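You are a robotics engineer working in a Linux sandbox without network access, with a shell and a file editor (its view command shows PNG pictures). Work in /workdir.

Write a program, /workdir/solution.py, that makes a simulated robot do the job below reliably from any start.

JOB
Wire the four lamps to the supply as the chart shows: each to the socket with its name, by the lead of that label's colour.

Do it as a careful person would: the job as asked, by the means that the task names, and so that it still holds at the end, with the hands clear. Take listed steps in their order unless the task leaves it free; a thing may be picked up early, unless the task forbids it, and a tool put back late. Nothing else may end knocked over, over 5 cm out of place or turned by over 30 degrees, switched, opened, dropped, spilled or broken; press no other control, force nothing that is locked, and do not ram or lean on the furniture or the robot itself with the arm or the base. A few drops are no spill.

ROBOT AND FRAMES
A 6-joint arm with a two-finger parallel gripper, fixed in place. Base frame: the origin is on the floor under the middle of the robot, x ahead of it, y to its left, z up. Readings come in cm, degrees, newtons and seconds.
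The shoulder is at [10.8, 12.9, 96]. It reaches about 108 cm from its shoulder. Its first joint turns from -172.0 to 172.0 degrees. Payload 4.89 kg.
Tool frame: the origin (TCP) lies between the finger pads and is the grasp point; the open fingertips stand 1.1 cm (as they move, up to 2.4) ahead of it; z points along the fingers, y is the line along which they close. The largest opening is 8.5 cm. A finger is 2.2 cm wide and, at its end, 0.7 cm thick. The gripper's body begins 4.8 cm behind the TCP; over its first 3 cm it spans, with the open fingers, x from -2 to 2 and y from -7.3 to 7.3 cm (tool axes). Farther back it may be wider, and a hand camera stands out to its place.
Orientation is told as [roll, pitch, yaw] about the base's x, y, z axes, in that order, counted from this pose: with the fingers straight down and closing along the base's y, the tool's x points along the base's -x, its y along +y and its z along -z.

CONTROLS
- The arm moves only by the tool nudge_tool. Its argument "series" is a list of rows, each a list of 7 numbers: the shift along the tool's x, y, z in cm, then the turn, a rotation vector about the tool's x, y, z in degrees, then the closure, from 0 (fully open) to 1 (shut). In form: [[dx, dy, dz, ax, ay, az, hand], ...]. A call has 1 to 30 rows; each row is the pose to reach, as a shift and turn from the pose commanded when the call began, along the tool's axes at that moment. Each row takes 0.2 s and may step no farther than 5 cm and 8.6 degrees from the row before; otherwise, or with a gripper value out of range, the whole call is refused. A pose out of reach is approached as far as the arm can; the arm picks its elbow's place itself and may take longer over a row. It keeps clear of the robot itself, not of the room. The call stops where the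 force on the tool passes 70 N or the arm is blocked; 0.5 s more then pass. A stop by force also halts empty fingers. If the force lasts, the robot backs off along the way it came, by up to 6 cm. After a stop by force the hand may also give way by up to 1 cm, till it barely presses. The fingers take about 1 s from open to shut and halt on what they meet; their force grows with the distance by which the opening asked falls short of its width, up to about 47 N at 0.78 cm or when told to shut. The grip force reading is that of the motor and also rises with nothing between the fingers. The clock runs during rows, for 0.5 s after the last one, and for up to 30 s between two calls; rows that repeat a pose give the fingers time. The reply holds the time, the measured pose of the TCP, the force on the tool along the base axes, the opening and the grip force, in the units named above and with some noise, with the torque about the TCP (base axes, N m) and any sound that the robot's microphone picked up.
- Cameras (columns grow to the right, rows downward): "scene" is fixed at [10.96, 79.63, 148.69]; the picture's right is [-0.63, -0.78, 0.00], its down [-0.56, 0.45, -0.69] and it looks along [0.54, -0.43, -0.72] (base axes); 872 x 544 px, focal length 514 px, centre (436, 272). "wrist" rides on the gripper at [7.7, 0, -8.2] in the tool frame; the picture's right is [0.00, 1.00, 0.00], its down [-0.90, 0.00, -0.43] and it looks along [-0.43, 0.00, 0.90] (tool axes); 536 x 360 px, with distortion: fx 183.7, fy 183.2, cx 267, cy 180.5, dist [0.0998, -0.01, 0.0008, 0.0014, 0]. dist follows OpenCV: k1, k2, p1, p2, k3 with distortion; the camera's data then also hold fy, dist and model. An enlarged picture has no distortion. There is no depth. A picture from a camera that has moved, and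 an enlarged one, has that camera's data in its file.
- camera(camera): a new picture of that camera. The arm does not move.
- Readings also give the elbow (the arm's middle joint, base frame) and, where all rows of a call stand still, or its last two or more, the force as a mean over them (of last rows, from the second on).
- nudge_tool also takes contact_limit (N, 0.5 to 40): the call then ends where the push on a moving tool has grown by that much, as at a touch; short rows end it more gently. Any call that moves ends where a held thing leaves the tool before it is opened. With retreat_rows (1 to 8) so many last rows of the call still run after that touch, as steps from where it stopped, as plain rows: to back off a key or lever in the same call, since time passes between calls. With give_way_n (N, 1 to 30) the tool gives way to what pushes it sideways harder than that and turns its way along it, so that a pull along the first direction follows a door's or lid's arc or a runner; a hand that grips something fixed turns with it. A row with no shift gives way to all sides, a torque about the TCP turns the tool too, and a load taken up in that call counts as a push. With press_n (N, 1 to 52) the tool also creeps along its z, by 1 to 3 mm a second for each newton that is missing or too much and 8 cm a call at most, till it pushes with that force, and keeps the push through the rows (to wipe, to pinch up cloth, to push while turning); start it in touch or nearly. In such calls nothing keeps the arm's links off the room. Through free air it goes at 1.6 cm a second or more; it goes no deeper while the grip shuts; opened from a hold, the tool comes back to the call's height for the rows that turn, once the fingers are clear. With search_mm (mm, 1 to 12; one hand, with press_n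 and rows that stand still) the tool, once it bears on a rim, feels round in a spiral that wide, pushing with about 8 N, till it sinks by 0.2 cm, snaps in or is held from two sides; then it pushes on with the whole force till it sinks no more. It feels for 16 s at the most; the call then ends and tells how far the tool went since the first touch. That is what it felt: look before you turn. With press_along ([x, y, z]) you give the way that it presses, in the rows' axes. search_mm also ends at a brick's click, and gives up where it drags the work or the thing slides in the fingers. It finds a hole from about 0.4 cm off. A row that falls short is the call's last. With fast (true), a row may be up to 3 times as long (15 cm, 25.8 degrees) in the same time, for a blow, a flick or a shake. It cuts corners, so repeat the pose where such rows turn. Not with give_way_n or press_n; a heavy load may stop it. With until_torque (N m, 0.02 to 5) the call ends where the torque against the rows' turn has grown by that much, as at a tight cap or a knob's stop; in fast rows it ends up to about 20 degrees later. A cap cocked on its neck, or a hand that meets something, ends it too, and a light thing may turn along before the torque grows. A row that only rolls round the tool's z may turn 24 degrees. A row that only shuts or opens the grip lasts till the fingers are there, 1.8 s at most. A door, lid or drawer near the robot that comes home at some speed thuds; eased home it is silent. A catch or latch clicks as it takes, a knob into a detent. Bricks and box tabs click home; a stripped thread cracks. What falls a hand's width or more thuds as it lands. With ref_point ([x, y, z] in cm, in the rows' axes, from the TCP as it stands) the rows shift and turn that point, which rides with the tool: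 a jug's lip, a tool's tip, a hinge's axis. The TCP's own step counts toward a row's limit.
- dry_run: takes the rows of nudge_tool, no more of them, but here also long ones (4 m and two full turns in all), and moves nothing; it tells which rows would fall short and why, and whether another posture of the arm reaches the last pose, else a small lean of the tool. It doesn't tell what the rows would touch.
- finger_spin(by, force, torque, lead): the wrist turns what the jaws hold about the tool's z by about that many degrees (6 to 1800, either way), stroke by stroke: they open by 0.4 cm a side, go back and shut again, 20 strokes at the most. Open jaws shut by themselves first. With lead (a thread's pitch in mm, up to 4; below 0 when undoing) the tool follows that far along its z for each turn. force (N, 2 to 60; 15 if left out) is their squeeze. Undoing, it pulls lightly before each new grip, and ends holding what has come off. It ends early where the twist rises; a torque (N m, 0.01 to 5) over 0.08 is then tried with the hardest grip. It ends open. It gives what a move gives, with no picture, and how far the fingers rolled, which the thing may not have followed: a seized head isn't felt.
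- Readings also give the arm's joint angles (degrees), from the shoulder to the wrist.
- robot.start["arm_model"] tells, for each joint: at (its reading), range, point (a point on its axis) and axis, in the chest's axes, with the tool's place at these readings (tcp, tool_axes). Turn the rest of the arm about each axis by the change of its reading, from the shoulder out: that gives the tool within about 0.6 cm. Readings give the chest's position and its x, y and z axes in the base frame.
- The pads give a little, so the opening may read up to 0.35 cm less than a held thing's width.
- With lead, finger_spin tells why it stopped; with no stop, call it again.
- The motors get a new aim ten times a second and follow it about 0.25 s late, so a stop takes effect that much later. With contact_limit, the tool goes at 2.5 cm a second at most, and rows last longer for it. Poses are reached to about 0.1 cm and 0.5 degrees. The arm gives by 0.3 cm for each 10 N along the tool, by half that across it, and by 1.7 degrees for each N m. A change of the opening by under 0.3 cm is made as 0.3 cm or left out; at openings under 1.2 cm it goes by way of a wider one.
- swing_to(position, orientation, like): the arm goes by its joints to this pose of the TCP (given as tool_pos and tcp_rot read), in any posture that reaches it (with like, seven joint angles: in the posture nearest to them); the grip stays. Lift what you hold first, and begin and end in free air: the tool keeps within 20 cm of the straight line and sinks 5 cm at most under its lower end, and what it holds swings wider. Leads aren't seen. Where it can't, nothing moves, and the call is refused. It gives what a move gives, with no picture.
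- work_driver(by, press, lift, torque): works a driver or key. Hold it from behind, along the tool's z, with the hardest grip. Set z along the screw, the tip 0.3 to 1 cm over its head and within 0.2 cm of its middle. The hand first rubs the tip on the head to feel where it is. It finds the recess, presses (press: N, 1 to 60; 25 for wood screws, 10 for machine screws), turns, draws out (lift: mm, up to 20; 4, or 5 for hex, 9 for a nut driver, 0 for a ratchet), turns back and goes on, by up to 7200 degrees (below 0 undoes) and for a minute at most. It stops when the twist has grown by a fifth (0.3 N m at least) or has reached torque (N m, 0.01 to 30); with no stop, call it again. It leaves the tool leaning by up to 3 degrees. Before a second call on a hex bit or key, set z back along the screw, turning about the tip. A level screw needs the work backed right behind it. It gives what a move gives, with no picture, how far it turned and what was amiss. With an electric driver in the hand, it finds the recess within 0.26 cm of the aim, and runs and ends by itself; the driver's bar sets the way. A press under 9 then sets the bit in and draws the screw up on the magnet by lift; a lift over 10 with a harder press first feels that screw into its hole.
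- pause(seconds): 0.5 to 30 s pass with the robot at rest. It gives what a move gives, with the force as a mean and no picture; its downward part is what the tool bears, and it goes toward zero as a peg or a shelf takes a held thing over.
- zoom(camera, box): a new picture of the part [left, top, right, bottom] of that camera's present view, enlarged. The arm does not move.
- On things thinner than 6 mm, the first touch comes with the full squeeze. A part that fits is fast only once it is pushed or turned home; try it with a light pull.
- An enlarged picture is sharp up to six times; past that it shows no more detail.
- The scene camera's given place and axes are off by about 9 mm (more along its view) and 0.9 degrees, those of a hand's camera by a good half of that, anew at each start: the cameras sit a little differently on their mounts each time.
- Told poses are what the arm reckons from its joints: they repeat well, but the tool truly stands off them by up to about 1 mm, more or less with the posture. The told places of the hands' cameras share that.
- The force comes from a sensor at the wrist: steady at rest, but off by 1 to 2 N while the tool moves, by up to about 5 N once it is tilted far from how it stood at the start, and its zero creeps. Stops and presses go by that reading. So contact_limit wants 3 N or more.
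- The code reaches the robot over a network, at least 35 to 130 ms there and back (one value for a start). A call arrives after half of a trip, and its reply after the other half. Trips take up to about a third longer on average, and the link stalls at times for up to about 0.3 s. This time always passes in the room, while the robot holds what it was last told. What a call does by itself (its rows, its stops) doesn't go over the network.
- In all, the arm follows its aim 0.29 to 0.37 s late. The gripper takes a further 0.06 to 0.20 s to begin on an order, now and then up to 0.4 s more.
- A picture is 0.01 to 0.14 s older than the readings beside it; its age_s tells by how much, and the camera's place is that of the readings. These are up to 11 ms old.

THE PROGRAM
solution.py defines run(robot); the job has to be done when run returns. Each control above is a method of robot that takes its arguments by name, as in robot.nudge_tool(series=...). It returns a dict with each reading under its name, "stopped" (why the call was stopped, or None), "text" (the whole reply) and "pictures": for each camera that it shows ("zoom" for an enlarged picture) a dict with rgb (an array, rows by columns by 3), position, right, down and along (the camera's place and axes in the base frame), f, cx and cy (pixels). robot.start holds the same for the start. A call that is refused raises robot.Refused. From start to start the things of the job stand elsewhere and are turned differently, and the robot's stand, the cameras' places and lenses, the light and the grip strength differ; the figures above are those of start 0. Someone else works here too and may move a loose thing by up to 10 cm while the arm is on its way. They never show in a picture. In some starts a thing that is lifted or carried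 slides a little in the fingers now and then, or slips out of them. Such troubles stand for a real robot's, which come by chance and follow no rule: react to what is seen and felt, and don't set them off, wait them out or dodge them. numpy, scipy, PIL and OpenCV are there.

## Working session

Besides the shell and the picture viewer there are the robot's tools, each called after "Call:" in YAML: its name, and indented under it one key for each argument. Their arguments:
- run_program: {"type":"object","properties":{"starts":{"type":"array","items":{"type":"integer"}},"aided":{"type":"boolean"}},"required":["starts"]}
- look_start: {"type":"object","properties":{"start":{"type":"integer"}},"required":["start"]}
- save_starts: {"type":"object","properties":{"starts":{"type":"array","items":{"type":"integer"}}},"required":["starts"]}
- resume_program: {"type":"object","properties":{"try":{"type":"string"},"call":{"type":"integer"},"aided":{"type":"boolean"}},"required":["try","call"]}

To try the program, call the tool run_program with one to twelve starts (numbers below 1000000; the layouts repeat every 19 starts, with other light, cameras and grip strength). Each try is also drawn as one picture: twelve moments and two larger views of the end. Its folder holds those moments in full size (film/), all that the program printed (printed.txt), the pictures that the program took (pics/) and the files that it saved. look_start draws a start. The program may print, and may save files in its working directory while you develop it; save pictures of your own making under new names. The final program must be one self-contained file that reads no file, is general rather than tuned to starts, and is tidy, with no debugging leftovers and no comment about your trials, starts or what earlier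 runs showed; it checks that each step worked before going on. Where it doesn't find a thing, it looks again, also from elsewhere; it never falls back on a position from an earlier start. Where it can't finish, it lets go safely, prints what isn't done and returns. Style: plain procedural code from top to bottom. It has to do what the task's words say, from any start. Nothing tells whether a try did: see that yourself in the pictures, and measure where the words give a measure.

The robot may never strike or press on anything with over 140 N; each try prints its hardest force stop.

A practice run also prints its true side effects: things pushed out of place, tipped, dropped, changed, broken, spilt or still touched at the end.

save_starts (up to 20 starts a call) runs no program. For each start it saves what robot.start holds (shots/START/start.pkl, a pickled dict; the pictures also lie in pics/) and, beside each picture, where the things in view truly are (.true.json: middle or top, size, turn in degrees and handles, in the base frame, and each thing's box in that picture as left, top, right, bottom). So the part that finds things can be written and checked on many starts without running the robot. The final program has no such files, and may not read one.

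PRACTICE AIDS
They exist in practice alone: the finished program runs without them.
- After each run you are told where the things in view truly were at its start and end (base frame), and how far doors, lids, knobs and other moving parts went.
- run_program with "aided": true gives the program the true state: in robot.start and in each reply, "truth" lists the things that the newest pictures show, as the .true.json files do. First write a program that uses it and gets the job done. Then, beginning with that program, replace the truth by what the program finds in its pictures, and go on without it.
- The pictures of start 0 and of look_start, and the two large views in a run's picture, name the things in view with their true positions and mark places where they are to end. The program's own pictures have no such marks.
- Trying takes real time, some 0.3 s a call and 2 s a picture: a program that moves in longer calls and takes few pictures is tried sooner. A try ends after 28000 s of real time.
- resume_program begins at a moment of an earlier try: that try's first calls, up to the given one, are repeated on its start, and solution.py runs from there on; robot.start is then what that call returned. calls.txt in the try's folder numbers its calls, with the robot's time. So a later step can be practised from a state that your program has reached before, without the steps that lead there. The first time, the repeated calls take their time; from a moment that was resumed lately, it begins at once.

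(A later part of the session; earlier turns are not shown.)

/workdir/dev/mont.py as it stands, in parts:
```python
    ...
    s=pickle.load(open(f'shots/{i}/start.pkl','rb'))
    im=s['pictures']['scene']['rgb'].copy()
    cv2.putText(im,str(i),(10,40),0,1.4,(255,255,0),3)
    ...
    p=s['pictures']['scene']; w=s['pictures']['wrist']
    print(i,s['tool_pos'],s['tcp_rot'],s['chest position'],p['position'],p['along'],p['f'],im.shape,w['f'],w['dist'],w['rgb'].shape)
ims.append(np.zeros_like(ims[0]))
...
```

View /workdir/dev/m0.png

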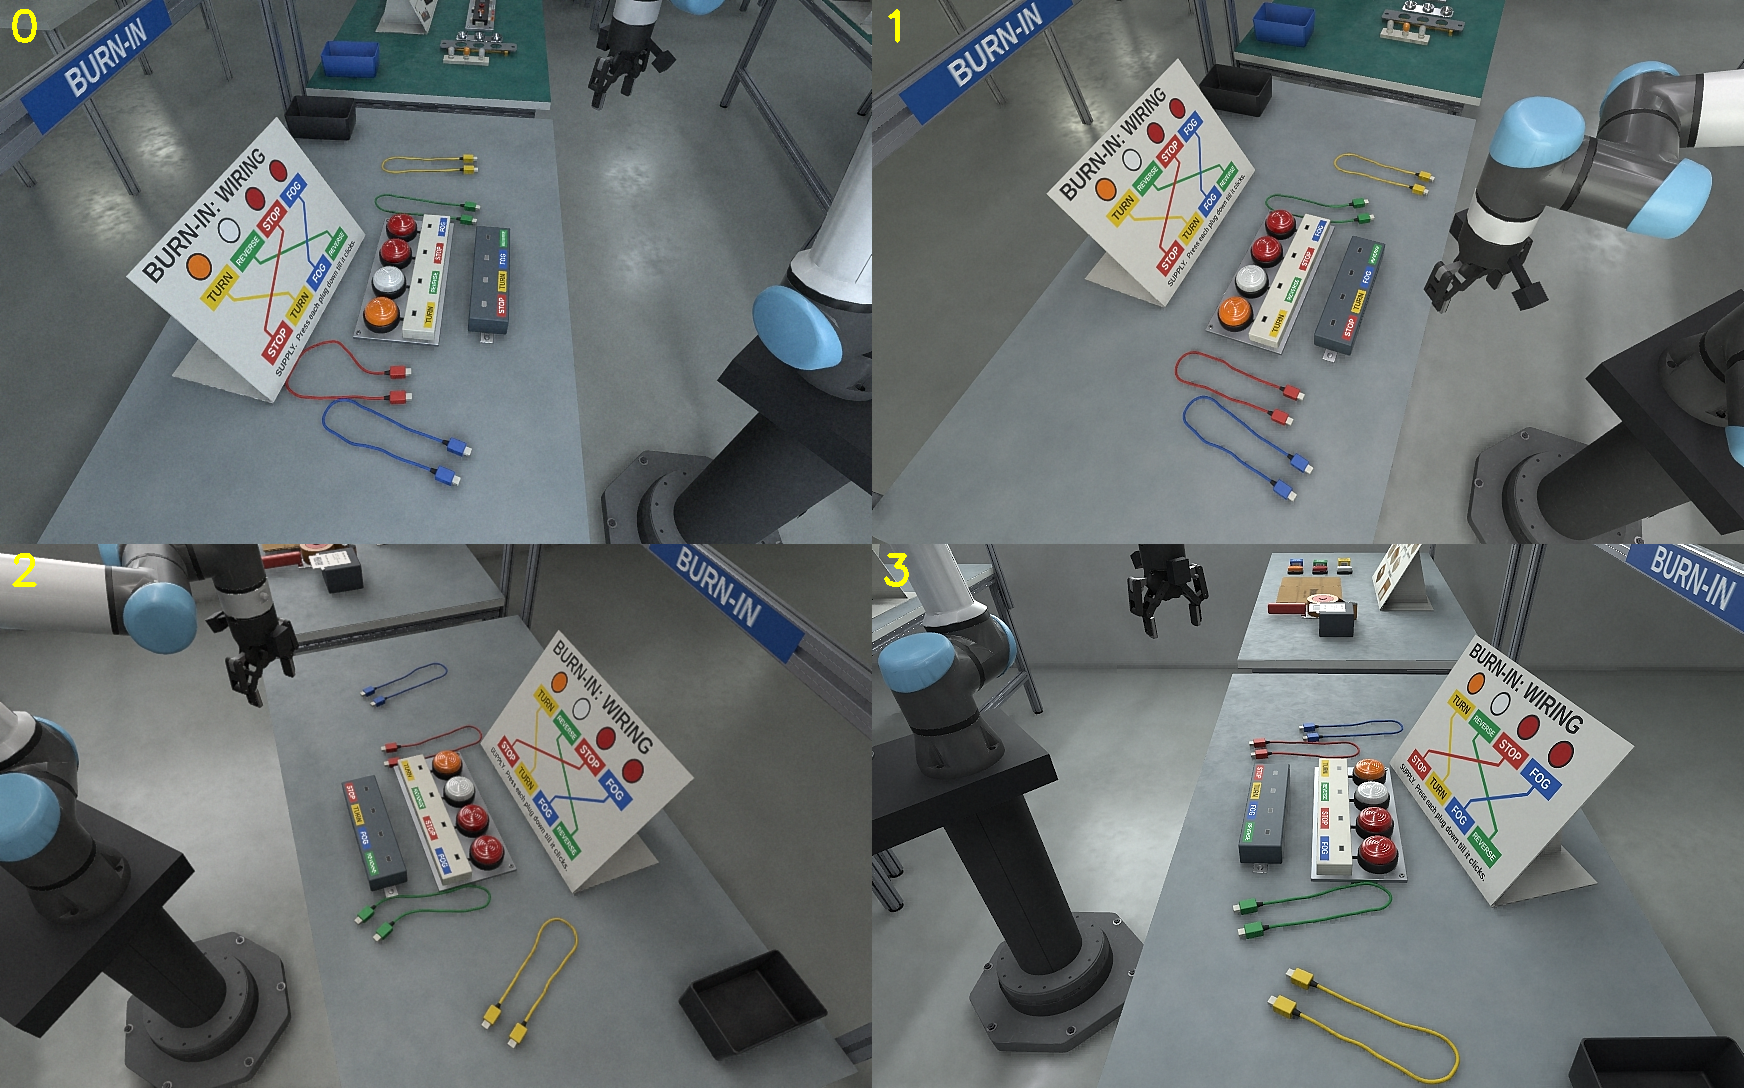

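View /workdir/dev/m1.png

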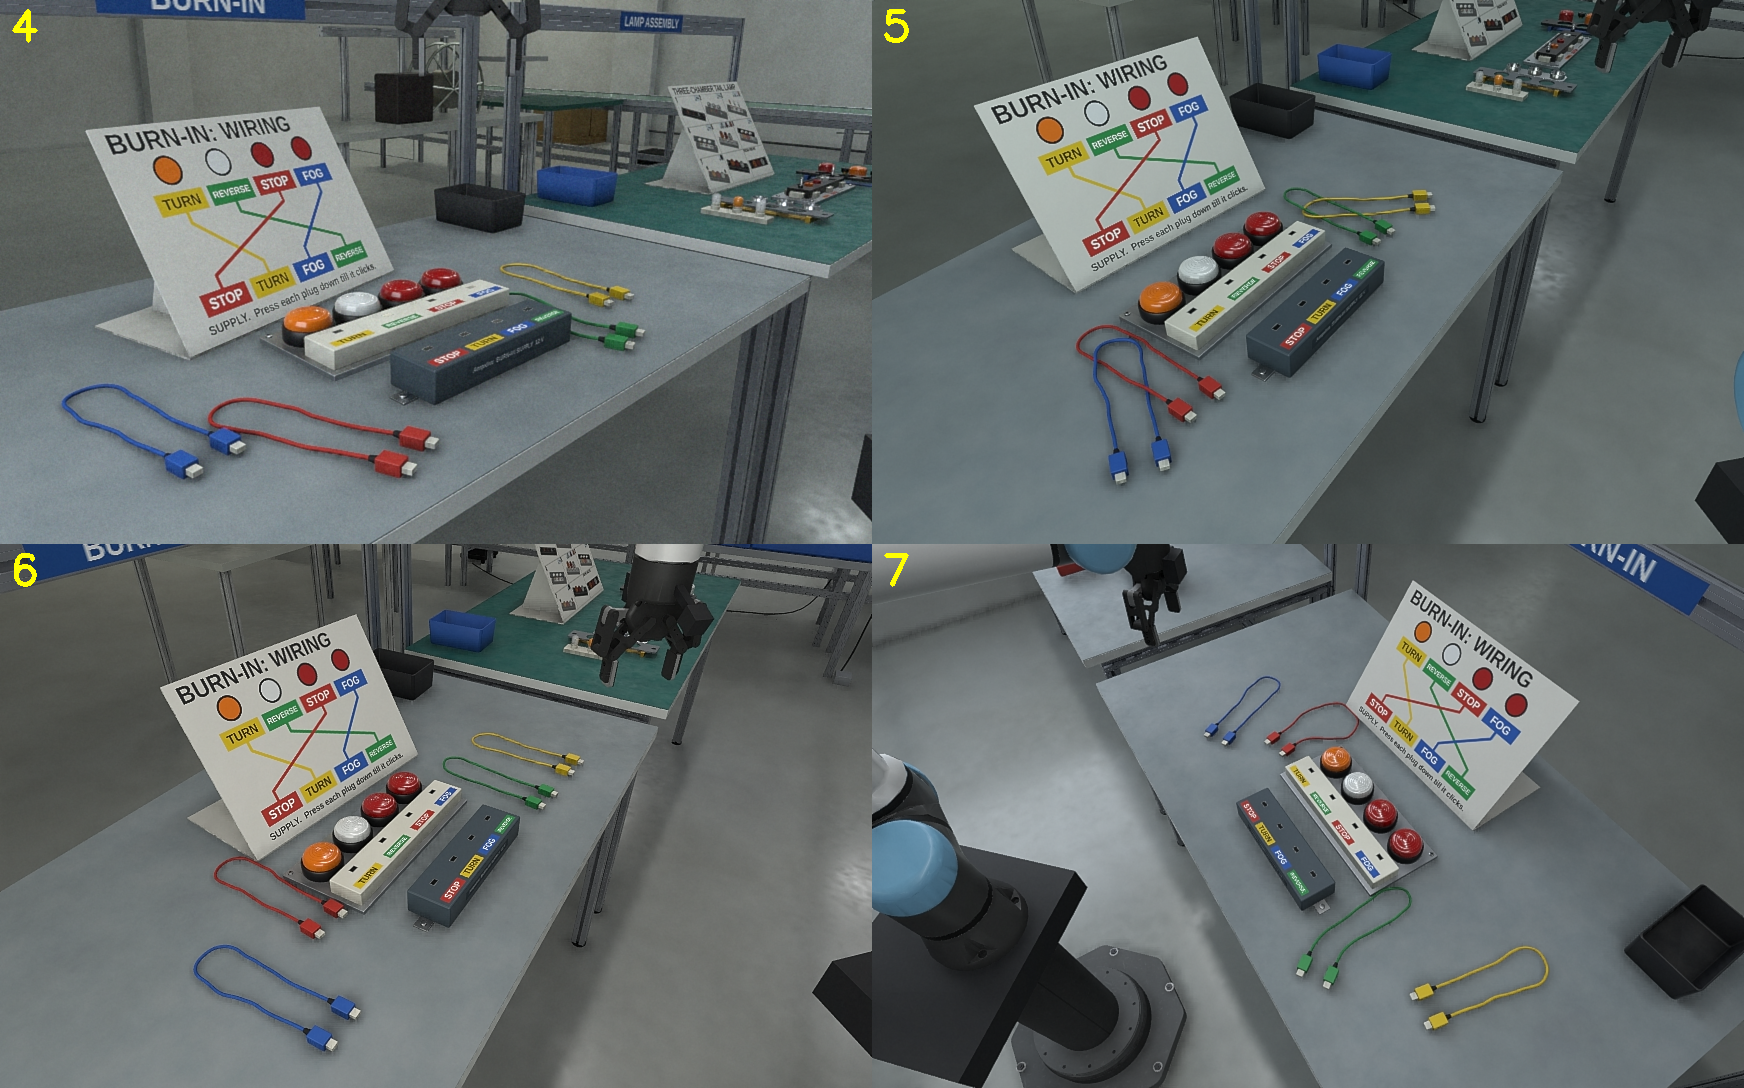

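View /workdir/dev/m2.png

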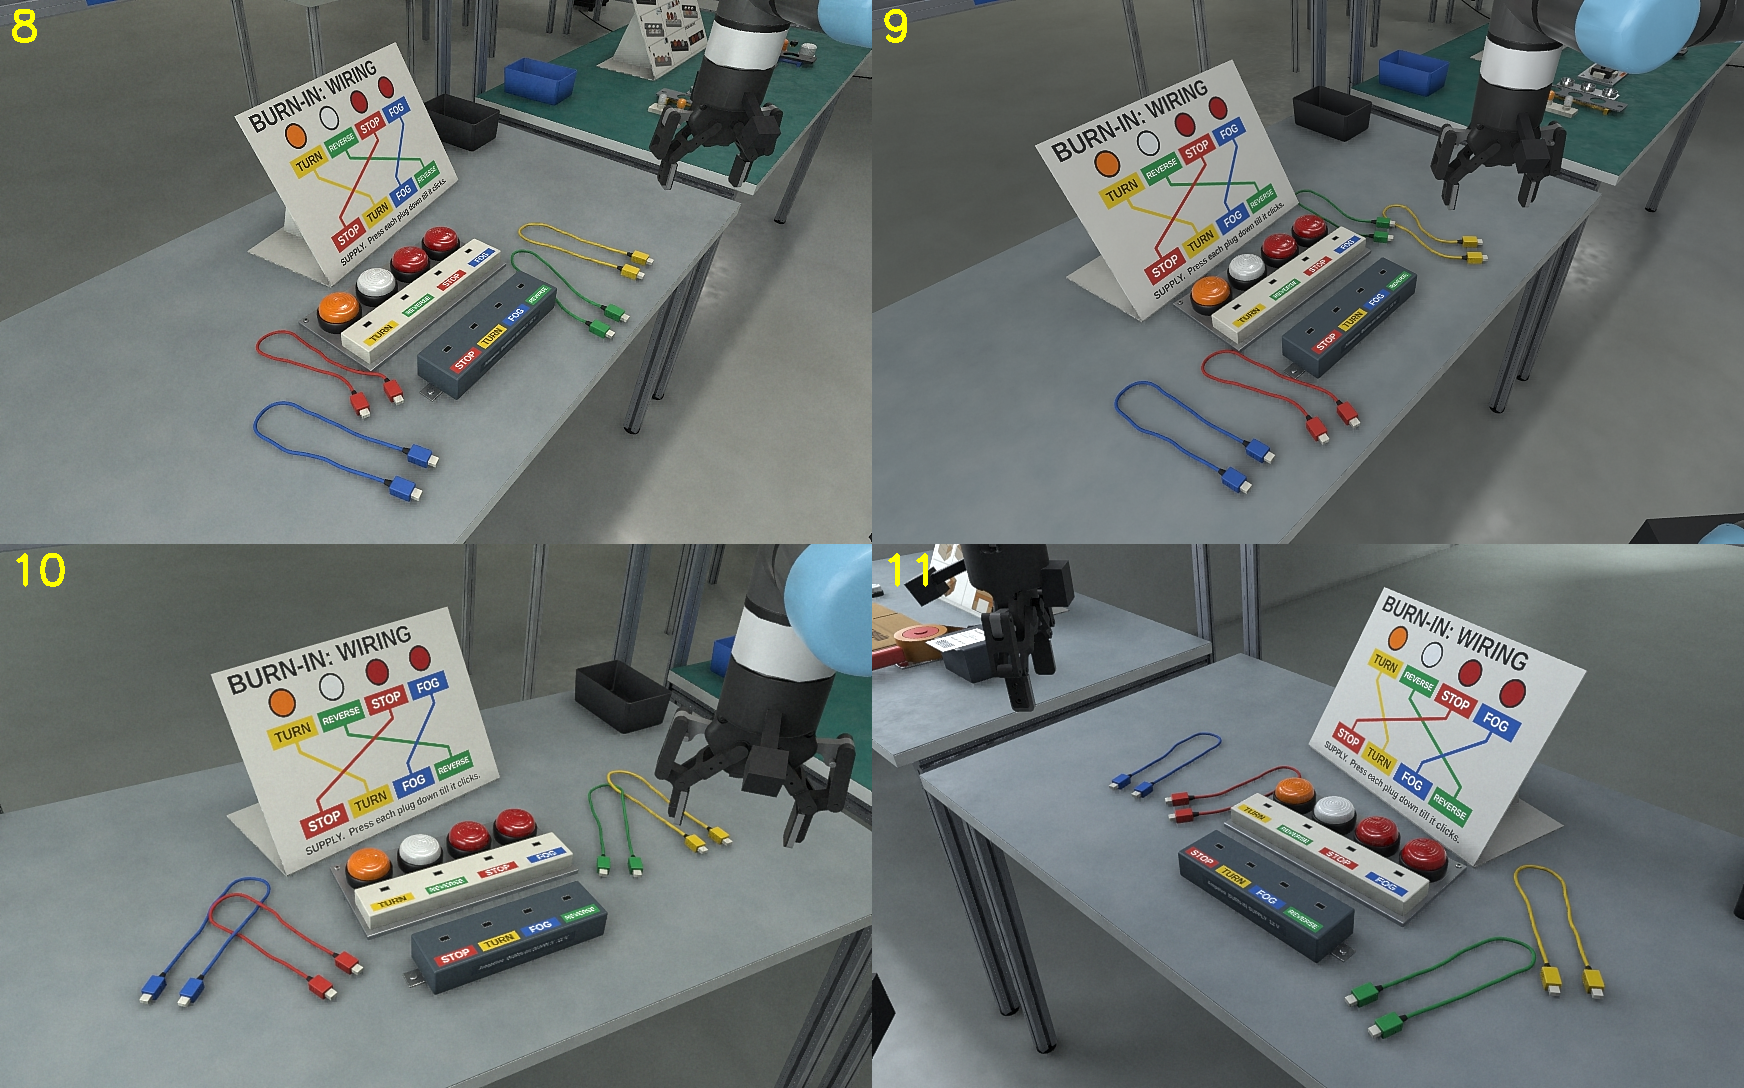

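View /workdir/dev/m3.png

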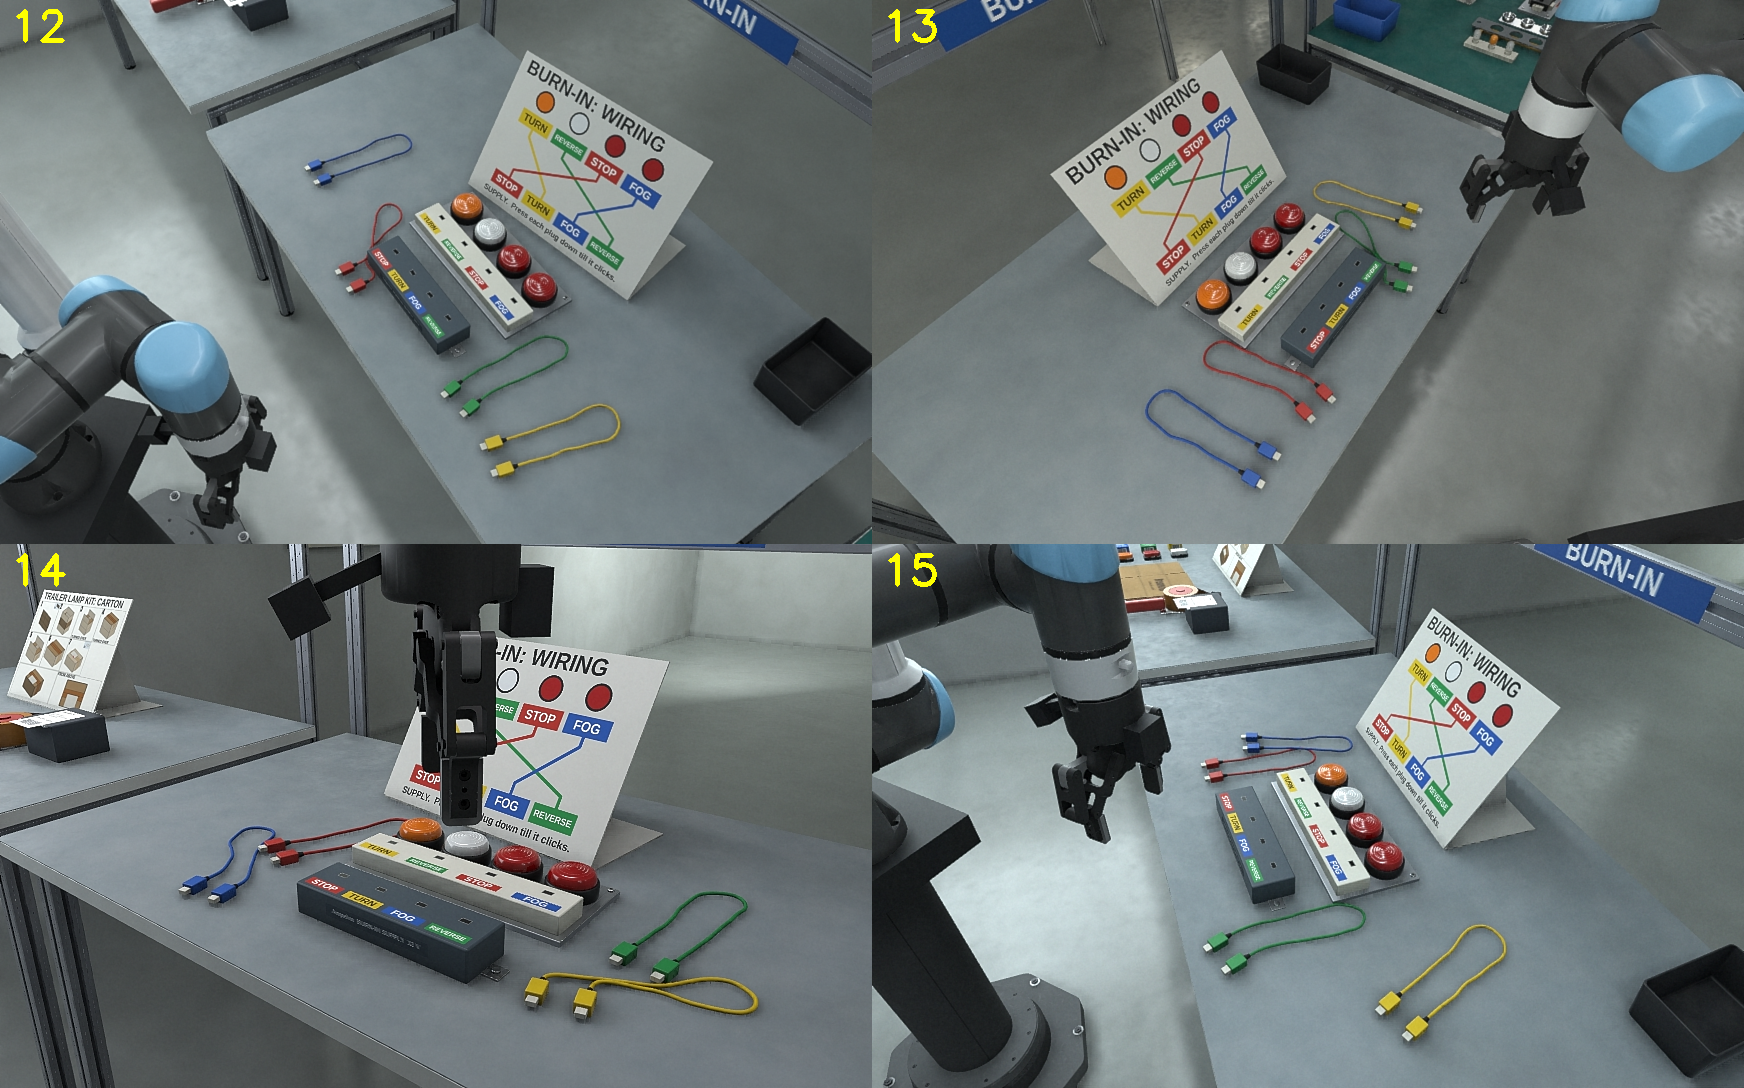

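View /workdir/dev/m4.png

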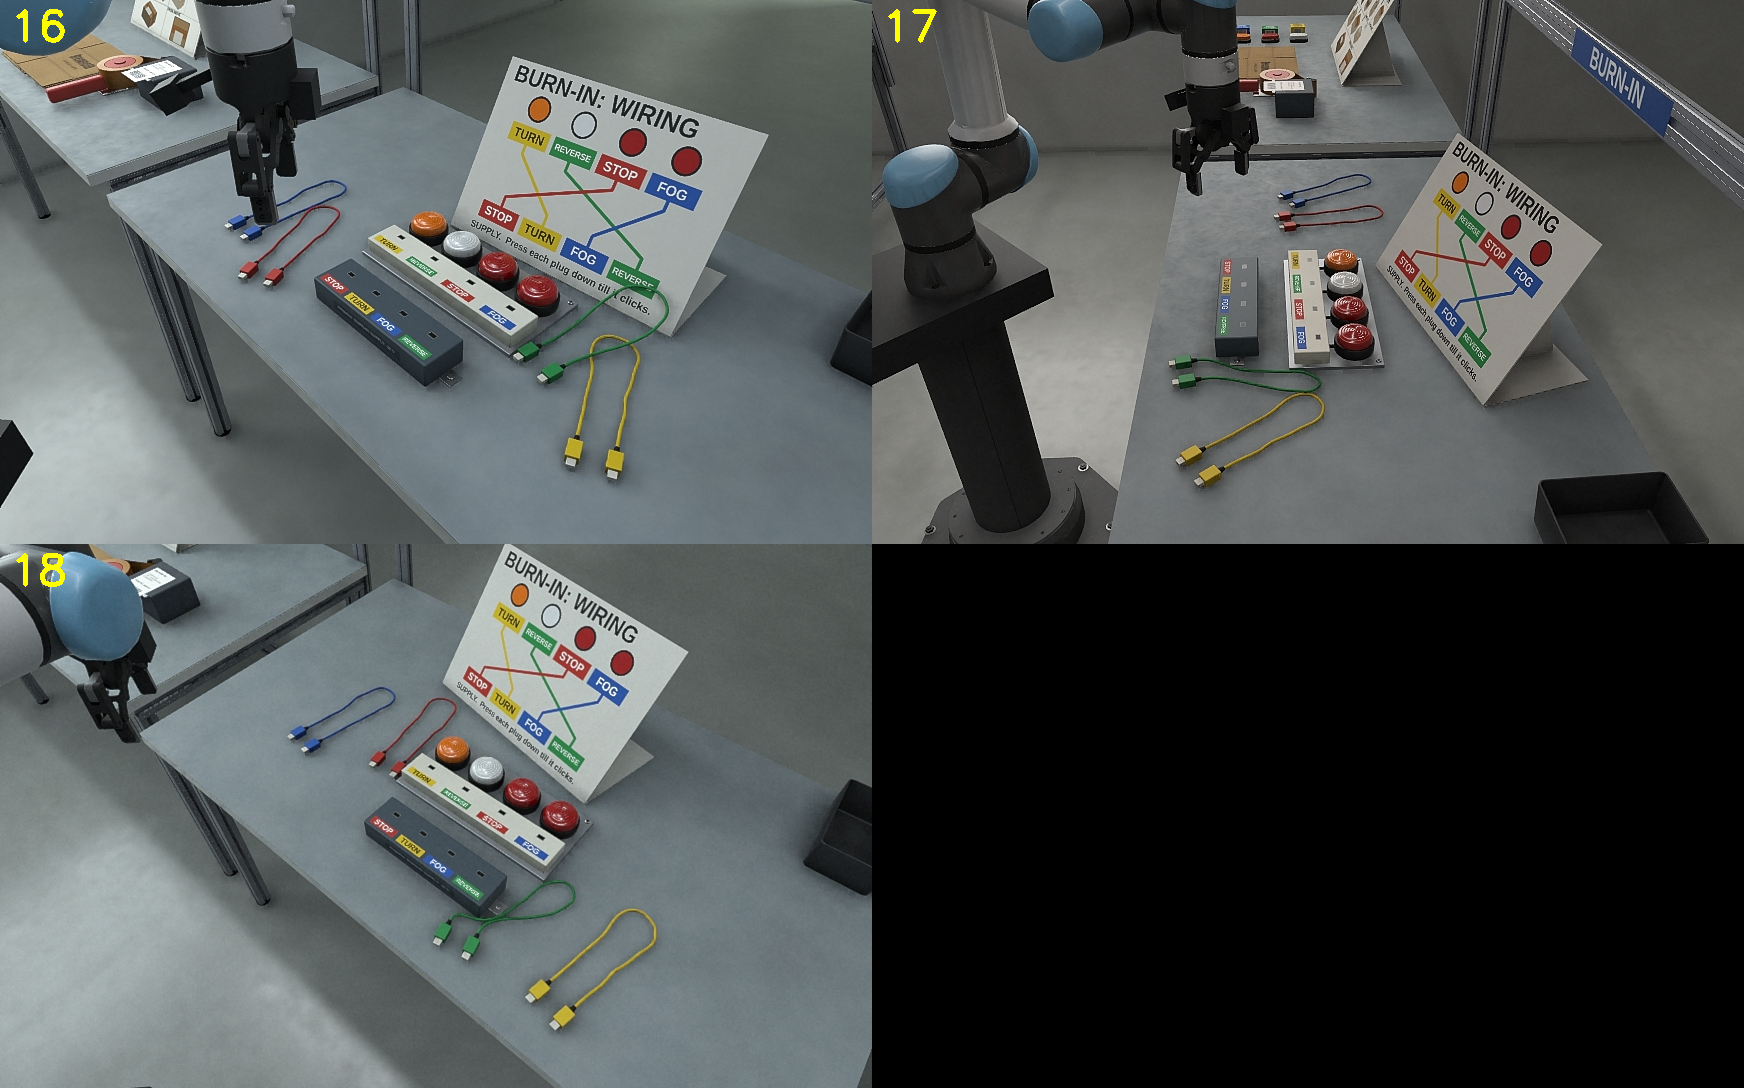

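```bash
cd /workdir; cat > dev/tr.py <<'E'
import json
for i in range(19):
    t=json.load(open(f'shots/{i}/pics/000_scene.true.json'))
    print(i, set(x['name'] for x in t['things'] if 'plug' not in x['name'] and 'lead' not in x['name']))
    s=''
    for x in t['things']:
        if 'plug' in x['name']:
            s+=f"  {x['name'][0]}{x['centre']} {x['yaw']:.0f}/{x['tilt']}"
    print(s)
E
python3 dev/tr.py
```

```text
0 set()
  b[32.5, 60.3, 74.7] -62/90  b[34.8, 56.1, 74.7] -62/90  r[47.3, 58.2, 74.7] -36/90  r[51.2, 55.4, 74.7] -36/90  g[73.8, 20.1, 74.7] -51/90  g[76.8, 16.3, 74.7] -51/90  y[87.8, 7.1, 74.7] -40/90  y[91.5, 4.1, 74.7] -40/90
1 set()
  b[22.5, 69.8, 74.7] -59/90  b[25.0, 65.7, 74.7] -59/90  r[33.4, 65.5, 74.7] -49/90  r[36.5, 61.9, 74.7] -49/90  g[66.7, 30.3, 74.7] -15/90  g[71.4, 29.1, 74.7] -15/90  y[69.0, 14.4, 74.7] -51/90  y[72.1, 10.7, 74.7] -51/90
2 set()
  b[18.7, 73.0, 74.7] -26/90  b[23.0, 70.9, 74.7] -26/90  r[33.7, 58.3, 74.7] -51/90  r[36.8, 54.6, 74.7] -51/90  g[50.9, 19.8, 74.7] -15/90  g[55.5, 18.5, 74.7] -15/90  y[78.2, 13.8, 74.7] -9/90  y[82.9, 13.1, 74.7] -9/90
3 set()
  b[38.1, 64.2, 74.7] -33/90  b[42.2, 61.6, 74.7] -33/90  r[35.6, 51.4, 74.7] -35/90  r[39.5, 48.7, 74.7] -35/90  g[72.3, 19.0, 74.7] -29/90  g[76.5, 16.7, 74.7] -29/90  y[87.6, 16.1, 74.7] -71/90  y[89.1, 11.6, 74.7] -71/90
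4 set()
  b[19.2, 71.7, 74.7] -36/90  b[23.0, 68.9, 74.7] -36/90  r[19.4, 52.9, 74.7] -25/90  r[23.8, 50.9, 74.7] -25/90  g[47.5, 25.9, 74.7] -30/90  g[51.7, 23.5, 74.7] -30/90  y[63.5, 24.6, 74.7] -51/90  y[66.5, 20.9, 74.7] -51/90
5 set()
  b[32.0, 73.7, 74.7] -80/90  b[32.8, 69.0, 74.7] -80/90  r[38.9, 66.7, 74.8] -48/88  r[42.0, 62.9, 74.7] -53/90  g[71.6, 34.3, 74.7] -53/90  g[74.3, 30.9, 74.8] -59/87  y[78.9, 22.3, 74.7] -6/90  y[83.7, 21.2, 74.7] -6/90
6 set()
  b[25.4, 76.0, 74.7] -44/90  b[28.8, 72.7, 74.7] -44/90  r[43.0, 75.4, 74.7] -50/90  r[46.1, 71.7, 74.7] -50/90  g[63.7, 32.6, 74.7] -52/90  g[66.6, 28.8, 74.7] -52/90  y[72.6, 22.5, 74.7] -49/90  y[75.8, 18.9, 74.7] -49/90
7 set()
  b[26.0, 55.0, 74.7] -16/90  b[30.6, 53.6, 74.7] -16/90  r[40.1, 55.9, 74.7] -32/90  r[44.2, 53.4, 74.7] -32/90  g[59.0, 8.0, 74.7] -11/90  g[63.7, 7.1, 74.7] -11/90  y[78.9, 7.9, 74.7] -56/90  y[81.6, 4.0, 74.7] -56/90
8 set()
  b[25.7, 63.9, 74.7] -28/90  b[29.9, 61.6, 74.7] -28/90  r[38.6, 69.0, 74.7] -67/90  r[40.4, 64.6, 74.7] -67/90  g[50.1, 33.1, 74.7] -45/90  g[53.5, 29.7, 74.7] -45/90  y[63.5, 23.7, 74.7] -39/90  y[67.2, 20.6, 74.7] -39/90
9 set()
  b[26.6, 56.8, 74.7] -36/90  b[30.5, 54.0, 74.7] -36/90  r[33.3, 46.4, 74.7] -63/90  r[35.5, 42.1, 74.7] -63/90  g[75.0, 31.3, 74.7] -14/90  g[79.6, 30.1, 74.7] -14/90  y[67.7, 15.6, 74.7] -6/90  y[72.5, 15.2, 74.7] -6/90
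10 set()
  b[30.9, 77.7, 74.7] -84/90  b[32.1, 73.1, 74.7] -87/89  r[38.0, 58.8, 74.7] -19/90  r[42.7, 57.5, 74.7] -18/90  g[73.4, 30.4, 74.7] -80/90  g[75.0, 26.0, 74.7] -73/90  y[83.6, 18.1, 74.7] -45/90  y[87.0, 14.8, 74.7] -42/90
11 set()
  b[34.2, 59.0, 74.7] -34/90  b[38.1, 56.3, 74.7] -34/90  r[44.2, 53.2, 74.7] -78/90  r[45.2, 48.5, 74.7] -78/90  g[68.2, 11.8, 74.7] -65/90  g[70.2, 7.5, 74.7] -65/90  y[90.1, 13.0, 74.7] -8/90  y[94.9, 12.3, 74.7] -8/90
12 set()
  b[24.2, 75.5, 74.7] -48/90  b[27.4, 71.9, 74.7] -48/90  r[38.5, 50.0, 74.7] -47/90  r[41.8, 46.5, 74.7] -47/90  g[63.6, 28.7, 74.7] -36/90  g[67.4, 25.9, 74.7] -36/90  y[72.2, 20.2, 74.7] -59/90  y[74.7, 16.1, 74.7] -59/90
13 set()
  b[32.4, 58.2, 74.7] -39/90  b[36.2, 55.2, 74.7] -39/90  r[41.6, 48.4, 74.7] -56/90  r[44.3, 44.4, 74.7] -56/90  g[63.3, 25.6, 74.7] -28/90  g[67.5, 23.4, 74.7] -28/90  y[78.8, 20.2, 74.7] -34/90  y[82.8, 17.6, 74.7] -34/90
14 set()
  b[28.8, 60.2, 74.7] -35/90  b[32.8, 57.5, 74.7] -35/90  r[38.0, 71.6, 74.7] -65/90  r[40.1, 67.3, 74.7] -65/90  g[77.3, 37.7, 74.7] -50/90  g[80.4, 34.0, 74.7] -50/91  y[66.2, 32.2, 74.7] -30/90  y[70.4, 29.8, 74.7] -30/90
15 set()
  b[43.3, 62.6, 74.7] -63/90  b[45.8, 58.9, 74.7] -61/88  r[40.9, 50.1, 74.7] -45/90  r[44.1, 46.5, 74.7] -46/90  g[65.8, 11.9, 74.7] -25/90  g[70.2, 9.9, 74.7] -25/90  y[92.0, 13.3, 74.7] -24/90  y[96.4, 11.4, 74.7] -24/90
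16 set()
  b[28.1, 61.2, 74.7] -42/90  b[31.7, 58.0, 74.7] -41/90  r[33.7, 47.8, 74.7] -21/90  r[38.2, 46.1, 74.7] -21/90  g[77.2, 30.8, 74.7] -53/90  g[80.1, 26.9, 74.7] -53/90  y[81.4, 14.5, 74.7] -18/90  y[85.9, 13.0, 74.7] -18/90
17 set()
  b[22.0, 70.8, 74.7] -13/90  b[26.6, 69.7, 74.7] -13/90  r[28.4, 63.1, 74.7] -33/90  r[32.5, 60.5, 74.7] -33/90  g[50.0, 16.0, 74.7] -33/90  g[54.0, 13.4, 74.7] -33/90  y[66.6, 3.5, 74.7] -9/90  y[71.3, 2.7, 74.7] -9/90
18 set()
  b[28.8, 78.1, 74.7] -52/90  b[31.8, 74.4, 74.7] -52/90  r[44.6, 69.8, 74.7] -37/90  r[48.4, 66.9, 74.7] -37/90  g[53.9, 32.9, 74.7] -33/90  g[58.0, 30.3, 74.7] -33/90  y[66.9, 22.8, 74.7] -56/90  y[69.6, 18.8, 74.7] -56/90
```

```bash
cd /workdir; cat > dev/lib0.py <<'E'
import pickle, time
import numpy as np, cv2
from scipy.spatial.transform import Rotation as Rot

R0 = np.diag([-1.0, 1.0, -1.0])
UP = np.array([0, 0, 1.0])
CAM_P = np.array([7.7, 0, -8.2])
CAM_R = np.array([[0, 1, 0], [-0.9022, 0, -0.4313], [-0.4313, 0, 0.9022]]).T
S = {'n': 0}
def unit(v):
    v = np.asarray(v, float); return v / np.linalg.norm(v)
def pose(r=None):
    r = r or S['r']
    return np.array(r['tool_pos'], float), Rot.from_euler('xyz', r['tcp_rot'], degrees=True).as_matrix() @ R0
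def note(r, show=False):
    if 'tool_pos' in r: S['r'] = r
    if show or r.get('stopped'): print(r['text'].replace('\n', ' | '))
    return r
def rows_to(p, R, hand, step=4.0, turn=8.0, frm=None):
    p0, R0_ = pose()
    ps, Rs = frm if frm is not None else (p0, R0_)
    rv = Rot.from_matrix(Rs.T @ R).as_rotvec()
    n = int(max(1, np.ceil(np.linalg.norm(p - ps) / step), np.ceil(np.degrees(np.linalg.norm(rv)) / turn)))
    out = []
    for k in range(1, n + 1):
        pk = ps + (p - ps) * k / n
        Rk = Rs @ Rot.from_rotvec(rv * k / n).as_matrix()
        out.append([float(v) for v in (*(R0_.T @ (pk - p0)), *Rot.from_matrix(R0_.T @ Rk).as_rotvec(degrees=True), hand)])
    return out
def move(robot, p, R, hand=None, step=4.0, turn=8.0, show=False, **kw):
    if hand is None: hand = S.get('hand', 0.0)
    S['hand'] = hand
    p = np.asarray(p, float)
    while True:
        rows = rows_to(p, R, hand, step, turn)
        r = note(robot.nudge_tool(series=rows[:30], **kw), show)
        if len(rows) <= 30 or r['stopped']: return r
def tool_R(head, tilt):
    """head: azimuth (deg) of tool x; tilt>0: fingers point toward head (camera on top)."""
    h = np.array([np.cos(np.radians(head)), np.sin(np.radians(head)), 0])
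    t = np.radians(tilt)
    z = h * np.sin(t) - UP * np.cos(t); x = h * np.cos(t) + UP * np.sin(t)
    return np.column_stack([x, np.cross(z, x), z])
def cam_pose(target, dist, R):
    return np.asarray(target, float) - dist * (R @ CAM_R[:, 2]) - R @ CAM_P
def project(pic, P):
    P = np.atleast_2d(P) - pic['position']
    x = P @ pic['right'] / (P @ pic['along']); y = P @ pic['down'] / (P @ pic['along'])
    if pic.get('dist') is not None:
        k1, k2, p1, p2, k3 = pic['dist']; r2 = x * x + y * y
        g = 1 + k1 * r2 + k2 * r2 ** 2 + k3 * r2 ** 3
        x, y = x * g + 2 * p1 * x * y + p2 * (r2 + 2 * x * x), y * g + p1 * (r2 + 2 * y * y) + 2 * p2 * x * y
    return np.column_stack([pic['cx'] + pic['f'] * x, pic['cy'] + pic.get('fy', pic['f']) * y])
def keep(r, name):
    S['n'] += 1
    pickle.dump({k: v for k, v in r.items()} | {'state': {k: v for k, v in S['r'].items() if k != 'pictures'}}, open(f"k{S['n']:03d}_{name}.pkl", 'wb'))
    return r
def shot(robot, cam, name, box=None):
    r = robot.camera(camera=cam) if box is None else robot.zoom(camera=cam, box=[float(b) for b in box])
    keep(r, name)
    return list(r['pictures'].values())[0]
def zoom_at(robot, cam, pic, P, k, name):
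    c = project(pic, P)[0]; h, w = pic['rgb'].shape[:2]
    bw, bh = w / k, h / k
    l = np.clip(c[0] - bw / 2, 0, w - bw); t = np.clip(c[1] - bh / 2, 0, h - bh)
    return shot(robot, cam, name, [l, t, l + bw, t + bh])
E
cat > dev/e1.py <<'E'
def run(robot):
    note(robot.start)
    t0=time.time()
    R = tool_R(-140, 25.5)
    c = np.array([60, 36, 77.5])
    r = move(robot, cam_pose(c, 32, R), R, 0.0, show=True)
    print(list(r.keys()), r.get('pictures', {}).keys(), time.time()-t0)
    p = shot(robot, 'wrist', 'over'); print(time.time()-t0)
    z = zoom_at(robot, 'wrist', p, c, 2, 'over2'); print(time.time()-t0, {k:(v if k!='rgb' else v.shape) for k,v in z.items()})
    r = move(robot, cam_pose(c, 18, R), R, 0.0, show=True)
    p = shot(robot, 'wrist', 'low')
    z = zoom_at(robot, 'wrist', p, c, 1.5, 'low2')
    z = zoom_at(robot, 'wrist', p, c+[2.5,4,0], 5, 'low6')
    z = zoom_at(robot, 'wrist', p, c+[-2,-3,0], 5, 'low6')
    c = np.array([49.2, 56.8, 74.7])
    R = tool_R(-126, 25.5)
    r = move(robot, cam_pose(c, 30, R), R, 0.0)
    r = move(robot, cam_pose(c, 16, R), R, 0.0)
    p = shot(robot, 'wrist', 'plug')
    z = zoom_at(robot, 'wrist', p, c, 4, 'plug4')
    R = tool_R(-126, -20)
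    r = move(robot, cam_pose(c, 20, R), R, 0.0)
    p = shot(robot, 'wrist', 'plug')
    z = zoom_at(robot, 'wrist', p, c, 6, 'plug6')
    s = shot(robot, 'scene', 'scene')
    z = zoom_at(robot, 'scene', s, pose()[0]+[0,0,8], 3, 'hand')
    print(time.time()-t0)
E
cat dev/lib0.py dev/e1.py > solution.py
```

```text
(no output)
```

Call:
run_program:
  starts: [0]
  aided: true

```text
start 0: the program ran to its end; ended at 14 s after 17 calls; force stops 0; side effects: none; picture: runs/003_start0/film.png
truly, at the start (base frame, cm): blue test lead middle [44.8, 64.2, 74.3]; blue plug middle [32.5, 60.3, 74.7], turned -62.0 degrees; blue plug middle [34.8, 56.1, 74.7], turned -62.0 degrees; red test lead middle [58.2, 64.2, 74.3]; red plug middle [47.3, 58.2, 74.7], turned -36.0 degrees; red plug middle [51.2, 55.4, 74.7], turned -36.0 degrees; green test lead middle [85.2, 26.1, 74.3]; green plug middle [73.8, 20.1, 74.7], turned -51.0 degrees; green plug middle [76.8, 16.3, 74.7], turned -51.0 degrees; yellow test lead middle [97.7, 15.3, 74.3]; yellow plug middle [87.8, 7.1, 74.7], turned -40.0 degrees; yellow plug middle [91.5, 4.1, 74.7], turned -40.0 degrees
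truly, at the end (base frame, cm): blue test lead middle [44.8, 64.2, 74.3]; blue plug middle [32.5, 60.3, 74.7], turned -62.0 degrees; blue plug middle [34.8, 56.1, 74.7], turned -62.0 degrees; red test lead middle [58.2, 64.2, 74.3]; red plug middle [47.3, 58.2, 74.7], turned -36.0 degrees; red plug middle [51.2, 55.4, 74.7], turned -36.0 degrees; green test lead middle [85.2, 26.1, 74.3]; green plug middle [73.8, 20.1, 74.7], turned -51.0 degrees; green plug middle [76.8, 16.3, 74.7], turned -51.0 degrees; yellow test lead middle [97.7, 15.3, 74.3]; yellow plug middle [87.8, 7.1, 74.7], turned -40.0 degrees; yellow plug middle [91.5, 4.1, 74.7], turned -40.0 degrees; wiring chart middle [79.4, 63.1, 87.3], turned -54.0 degrees
t: 3.3 | tool_pos: [62.5, 38.21, 98.75] | tcp_rot: [-0.2, 25.5, 39.8] | contact_force: [0.2, 0.4, -0.8] | wrist_torque: [-0.06, 0.06, 0.01] | grip_width: 8.53 | gripper_force: 0.1 | joint angles: [25.1, 43.4, 0.0, 49.7, 68.4, 96.5, -13.4] | elbow: [32.11, 13.0, 126.9] | joints allow a turn about the tool's z of: [180.0, -160.0] | chest position: [0.01, 0.02, 96.01] | chest axes: [[1.0, 0.0002, 0.0], [-0.0002, 1.0, 0.0], [0.0, 0.0, 1.0]]
['stopped', 'text', 't', 'tool_pos', 'tcp_rot', 'contact_force', 'wrist_torque', 'grip_width', 'gripper_force', 'joint angles', 'elbow', "joints allow a turn about the tool's z of", 'chest position', 'chest axes', 'truth', 'pictures'] dict_keys([]) 3.8452041149139404
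4.94940710067749
5.87856912612915 {'position': array([ 59.81,  36.09, 109.5 ]), 'right': array([-0.6408,  0.7677, -0.0032]), 'down': array([0.7677, 0.6408, 0.0009]), 'along': array([ 0.0027, -0.0019, -1.    ]), 'f': 371.9, 'cx': 269.7, 'cy': 177.9, 'age_s': 0.102, 'rgb': (357, 536, 3)}
t: 5.1 | tool_pos: [62.65, 38.24, 84.73] | tcp_rot: [0.0, 25.4, 40.3] | contact_force: [0.0, 0.4, -0.7] | wrist_torque: [-0.05, 0.03, 0.04] | grip_width: 8.53 | gripper_force: 0.2 | joint angles: [25.0, 48.2, 0.0, 62.1, 85.6, 96.5, -13.8] | elbow: [34.4, 13.99, 124.3] | joints allow a turn about the tool's z of: [180.0, -160.0] | chest position: [0.01, 0.01, 96.01] | chest axes: [[1.0, 0.0, 0.0], [0.0, 1.0, 0.0], [0.0, 0.0, 1.0]]
30.782546281814575
```

```bash
cd /workdir; ls -R runs/003_start0 | head -70; cat runs/003_start0/calls.txt | cut -c1-200; cat > dev/grid.py <<'E'
import sys, cv2, numpy as np
def grid(ims, cols, out, w=None):
    ims=[cv2.imread(i) if isinstance(i,str) else i[:,:,::-1] for i in ims]
    if w: ims=[cv2.resize(i,(w,int(i.shape[0]*w/i.shape[1])),interpolation=cv2.INTER_AREA if w<i.shape[1] else cv2.INTER_CUBIC) for i in ims]
    H=max(i.shape[0] for i in ims); W=max(i.shape[1] for i in ims)
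    rows=(len(ims)+cols-1)//cols
    m=np.zeros((rows*H,cols*W,3),np.uint8)
    for k,i in enumerate(ims): m[k//cols*H:k//cols*H+i.shape[0],k%cols*W:k%cols*W+i.shape[1]]=i
    cv2.imwrite(out,m)
if __name__=='__main__':
    grid(sys.argv[3:],int(sys.argv[1]),'/workdir/dev/v.png',int(sys.argv[2]) or None)
E
python3 dev/grid.py 3 536 runs/003_start0/pics/0[01]*[tm].png
```

```text
runs/003_start0:
calls.txt
film
film.png
k001_over.pkl
k002_over2.pkl
k003_low.pkl
k004_low2.pkl
k005_low6.pkl
k006_low6.pkl
k007_plug.pkl
k008_plug4.pkl
k009_plug.pkl
k010_plug6.pkl
k011_scene.pkl
k012_hand.pkl
pics
printed.txt
solution.py

runs/003_start0/film:
00_0s.png
01_0s.png
02_5s.png
03_5s.png
04_5s.png
05_11s.png
06_11s.png
07_14s.png
08_14s.png
09_14s.png
10_14s.png
11_14s.png

runs/003_start0/pics:
000_scene.json
000_scene.png
000_wrist.json
000_wrist.png
002_wrist.json
002_wrist.png
003_zoom.json
003_zoom.png
006_wrist.json
006_wrist.png
007_zoom.json
007_zoom.png
008_zoom.json
008_zoom.png
009_zoom.json
009_zoom.png
013_wrist.json
013_wrist.png
014_zoom.json
014_zoom.png
016_wrist.json
016_wrist.png
017_zoom.json
017_zoom.png
018_scene.json
018_scene.png
019_zoom.json
019_zoom.png
1 3.3 s nudge_tool
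2 3.4 s camera
3 3.5 s zoom
4 5.1 s nudge_tool
5 5.2 s camera
6 5.3 s zoom
7 5.5 s zoom
8 5.6 s zoom
9 8.6 s nudge_tool
10 11.0 s nudge_tool
11 11.1 s camera
12 11.2 s zoom
13 13.2 s nudge_tool
14 13.3 s camera
15 13.4 s zoom
16 13.5 s camera
17 13.7 s zoom
```

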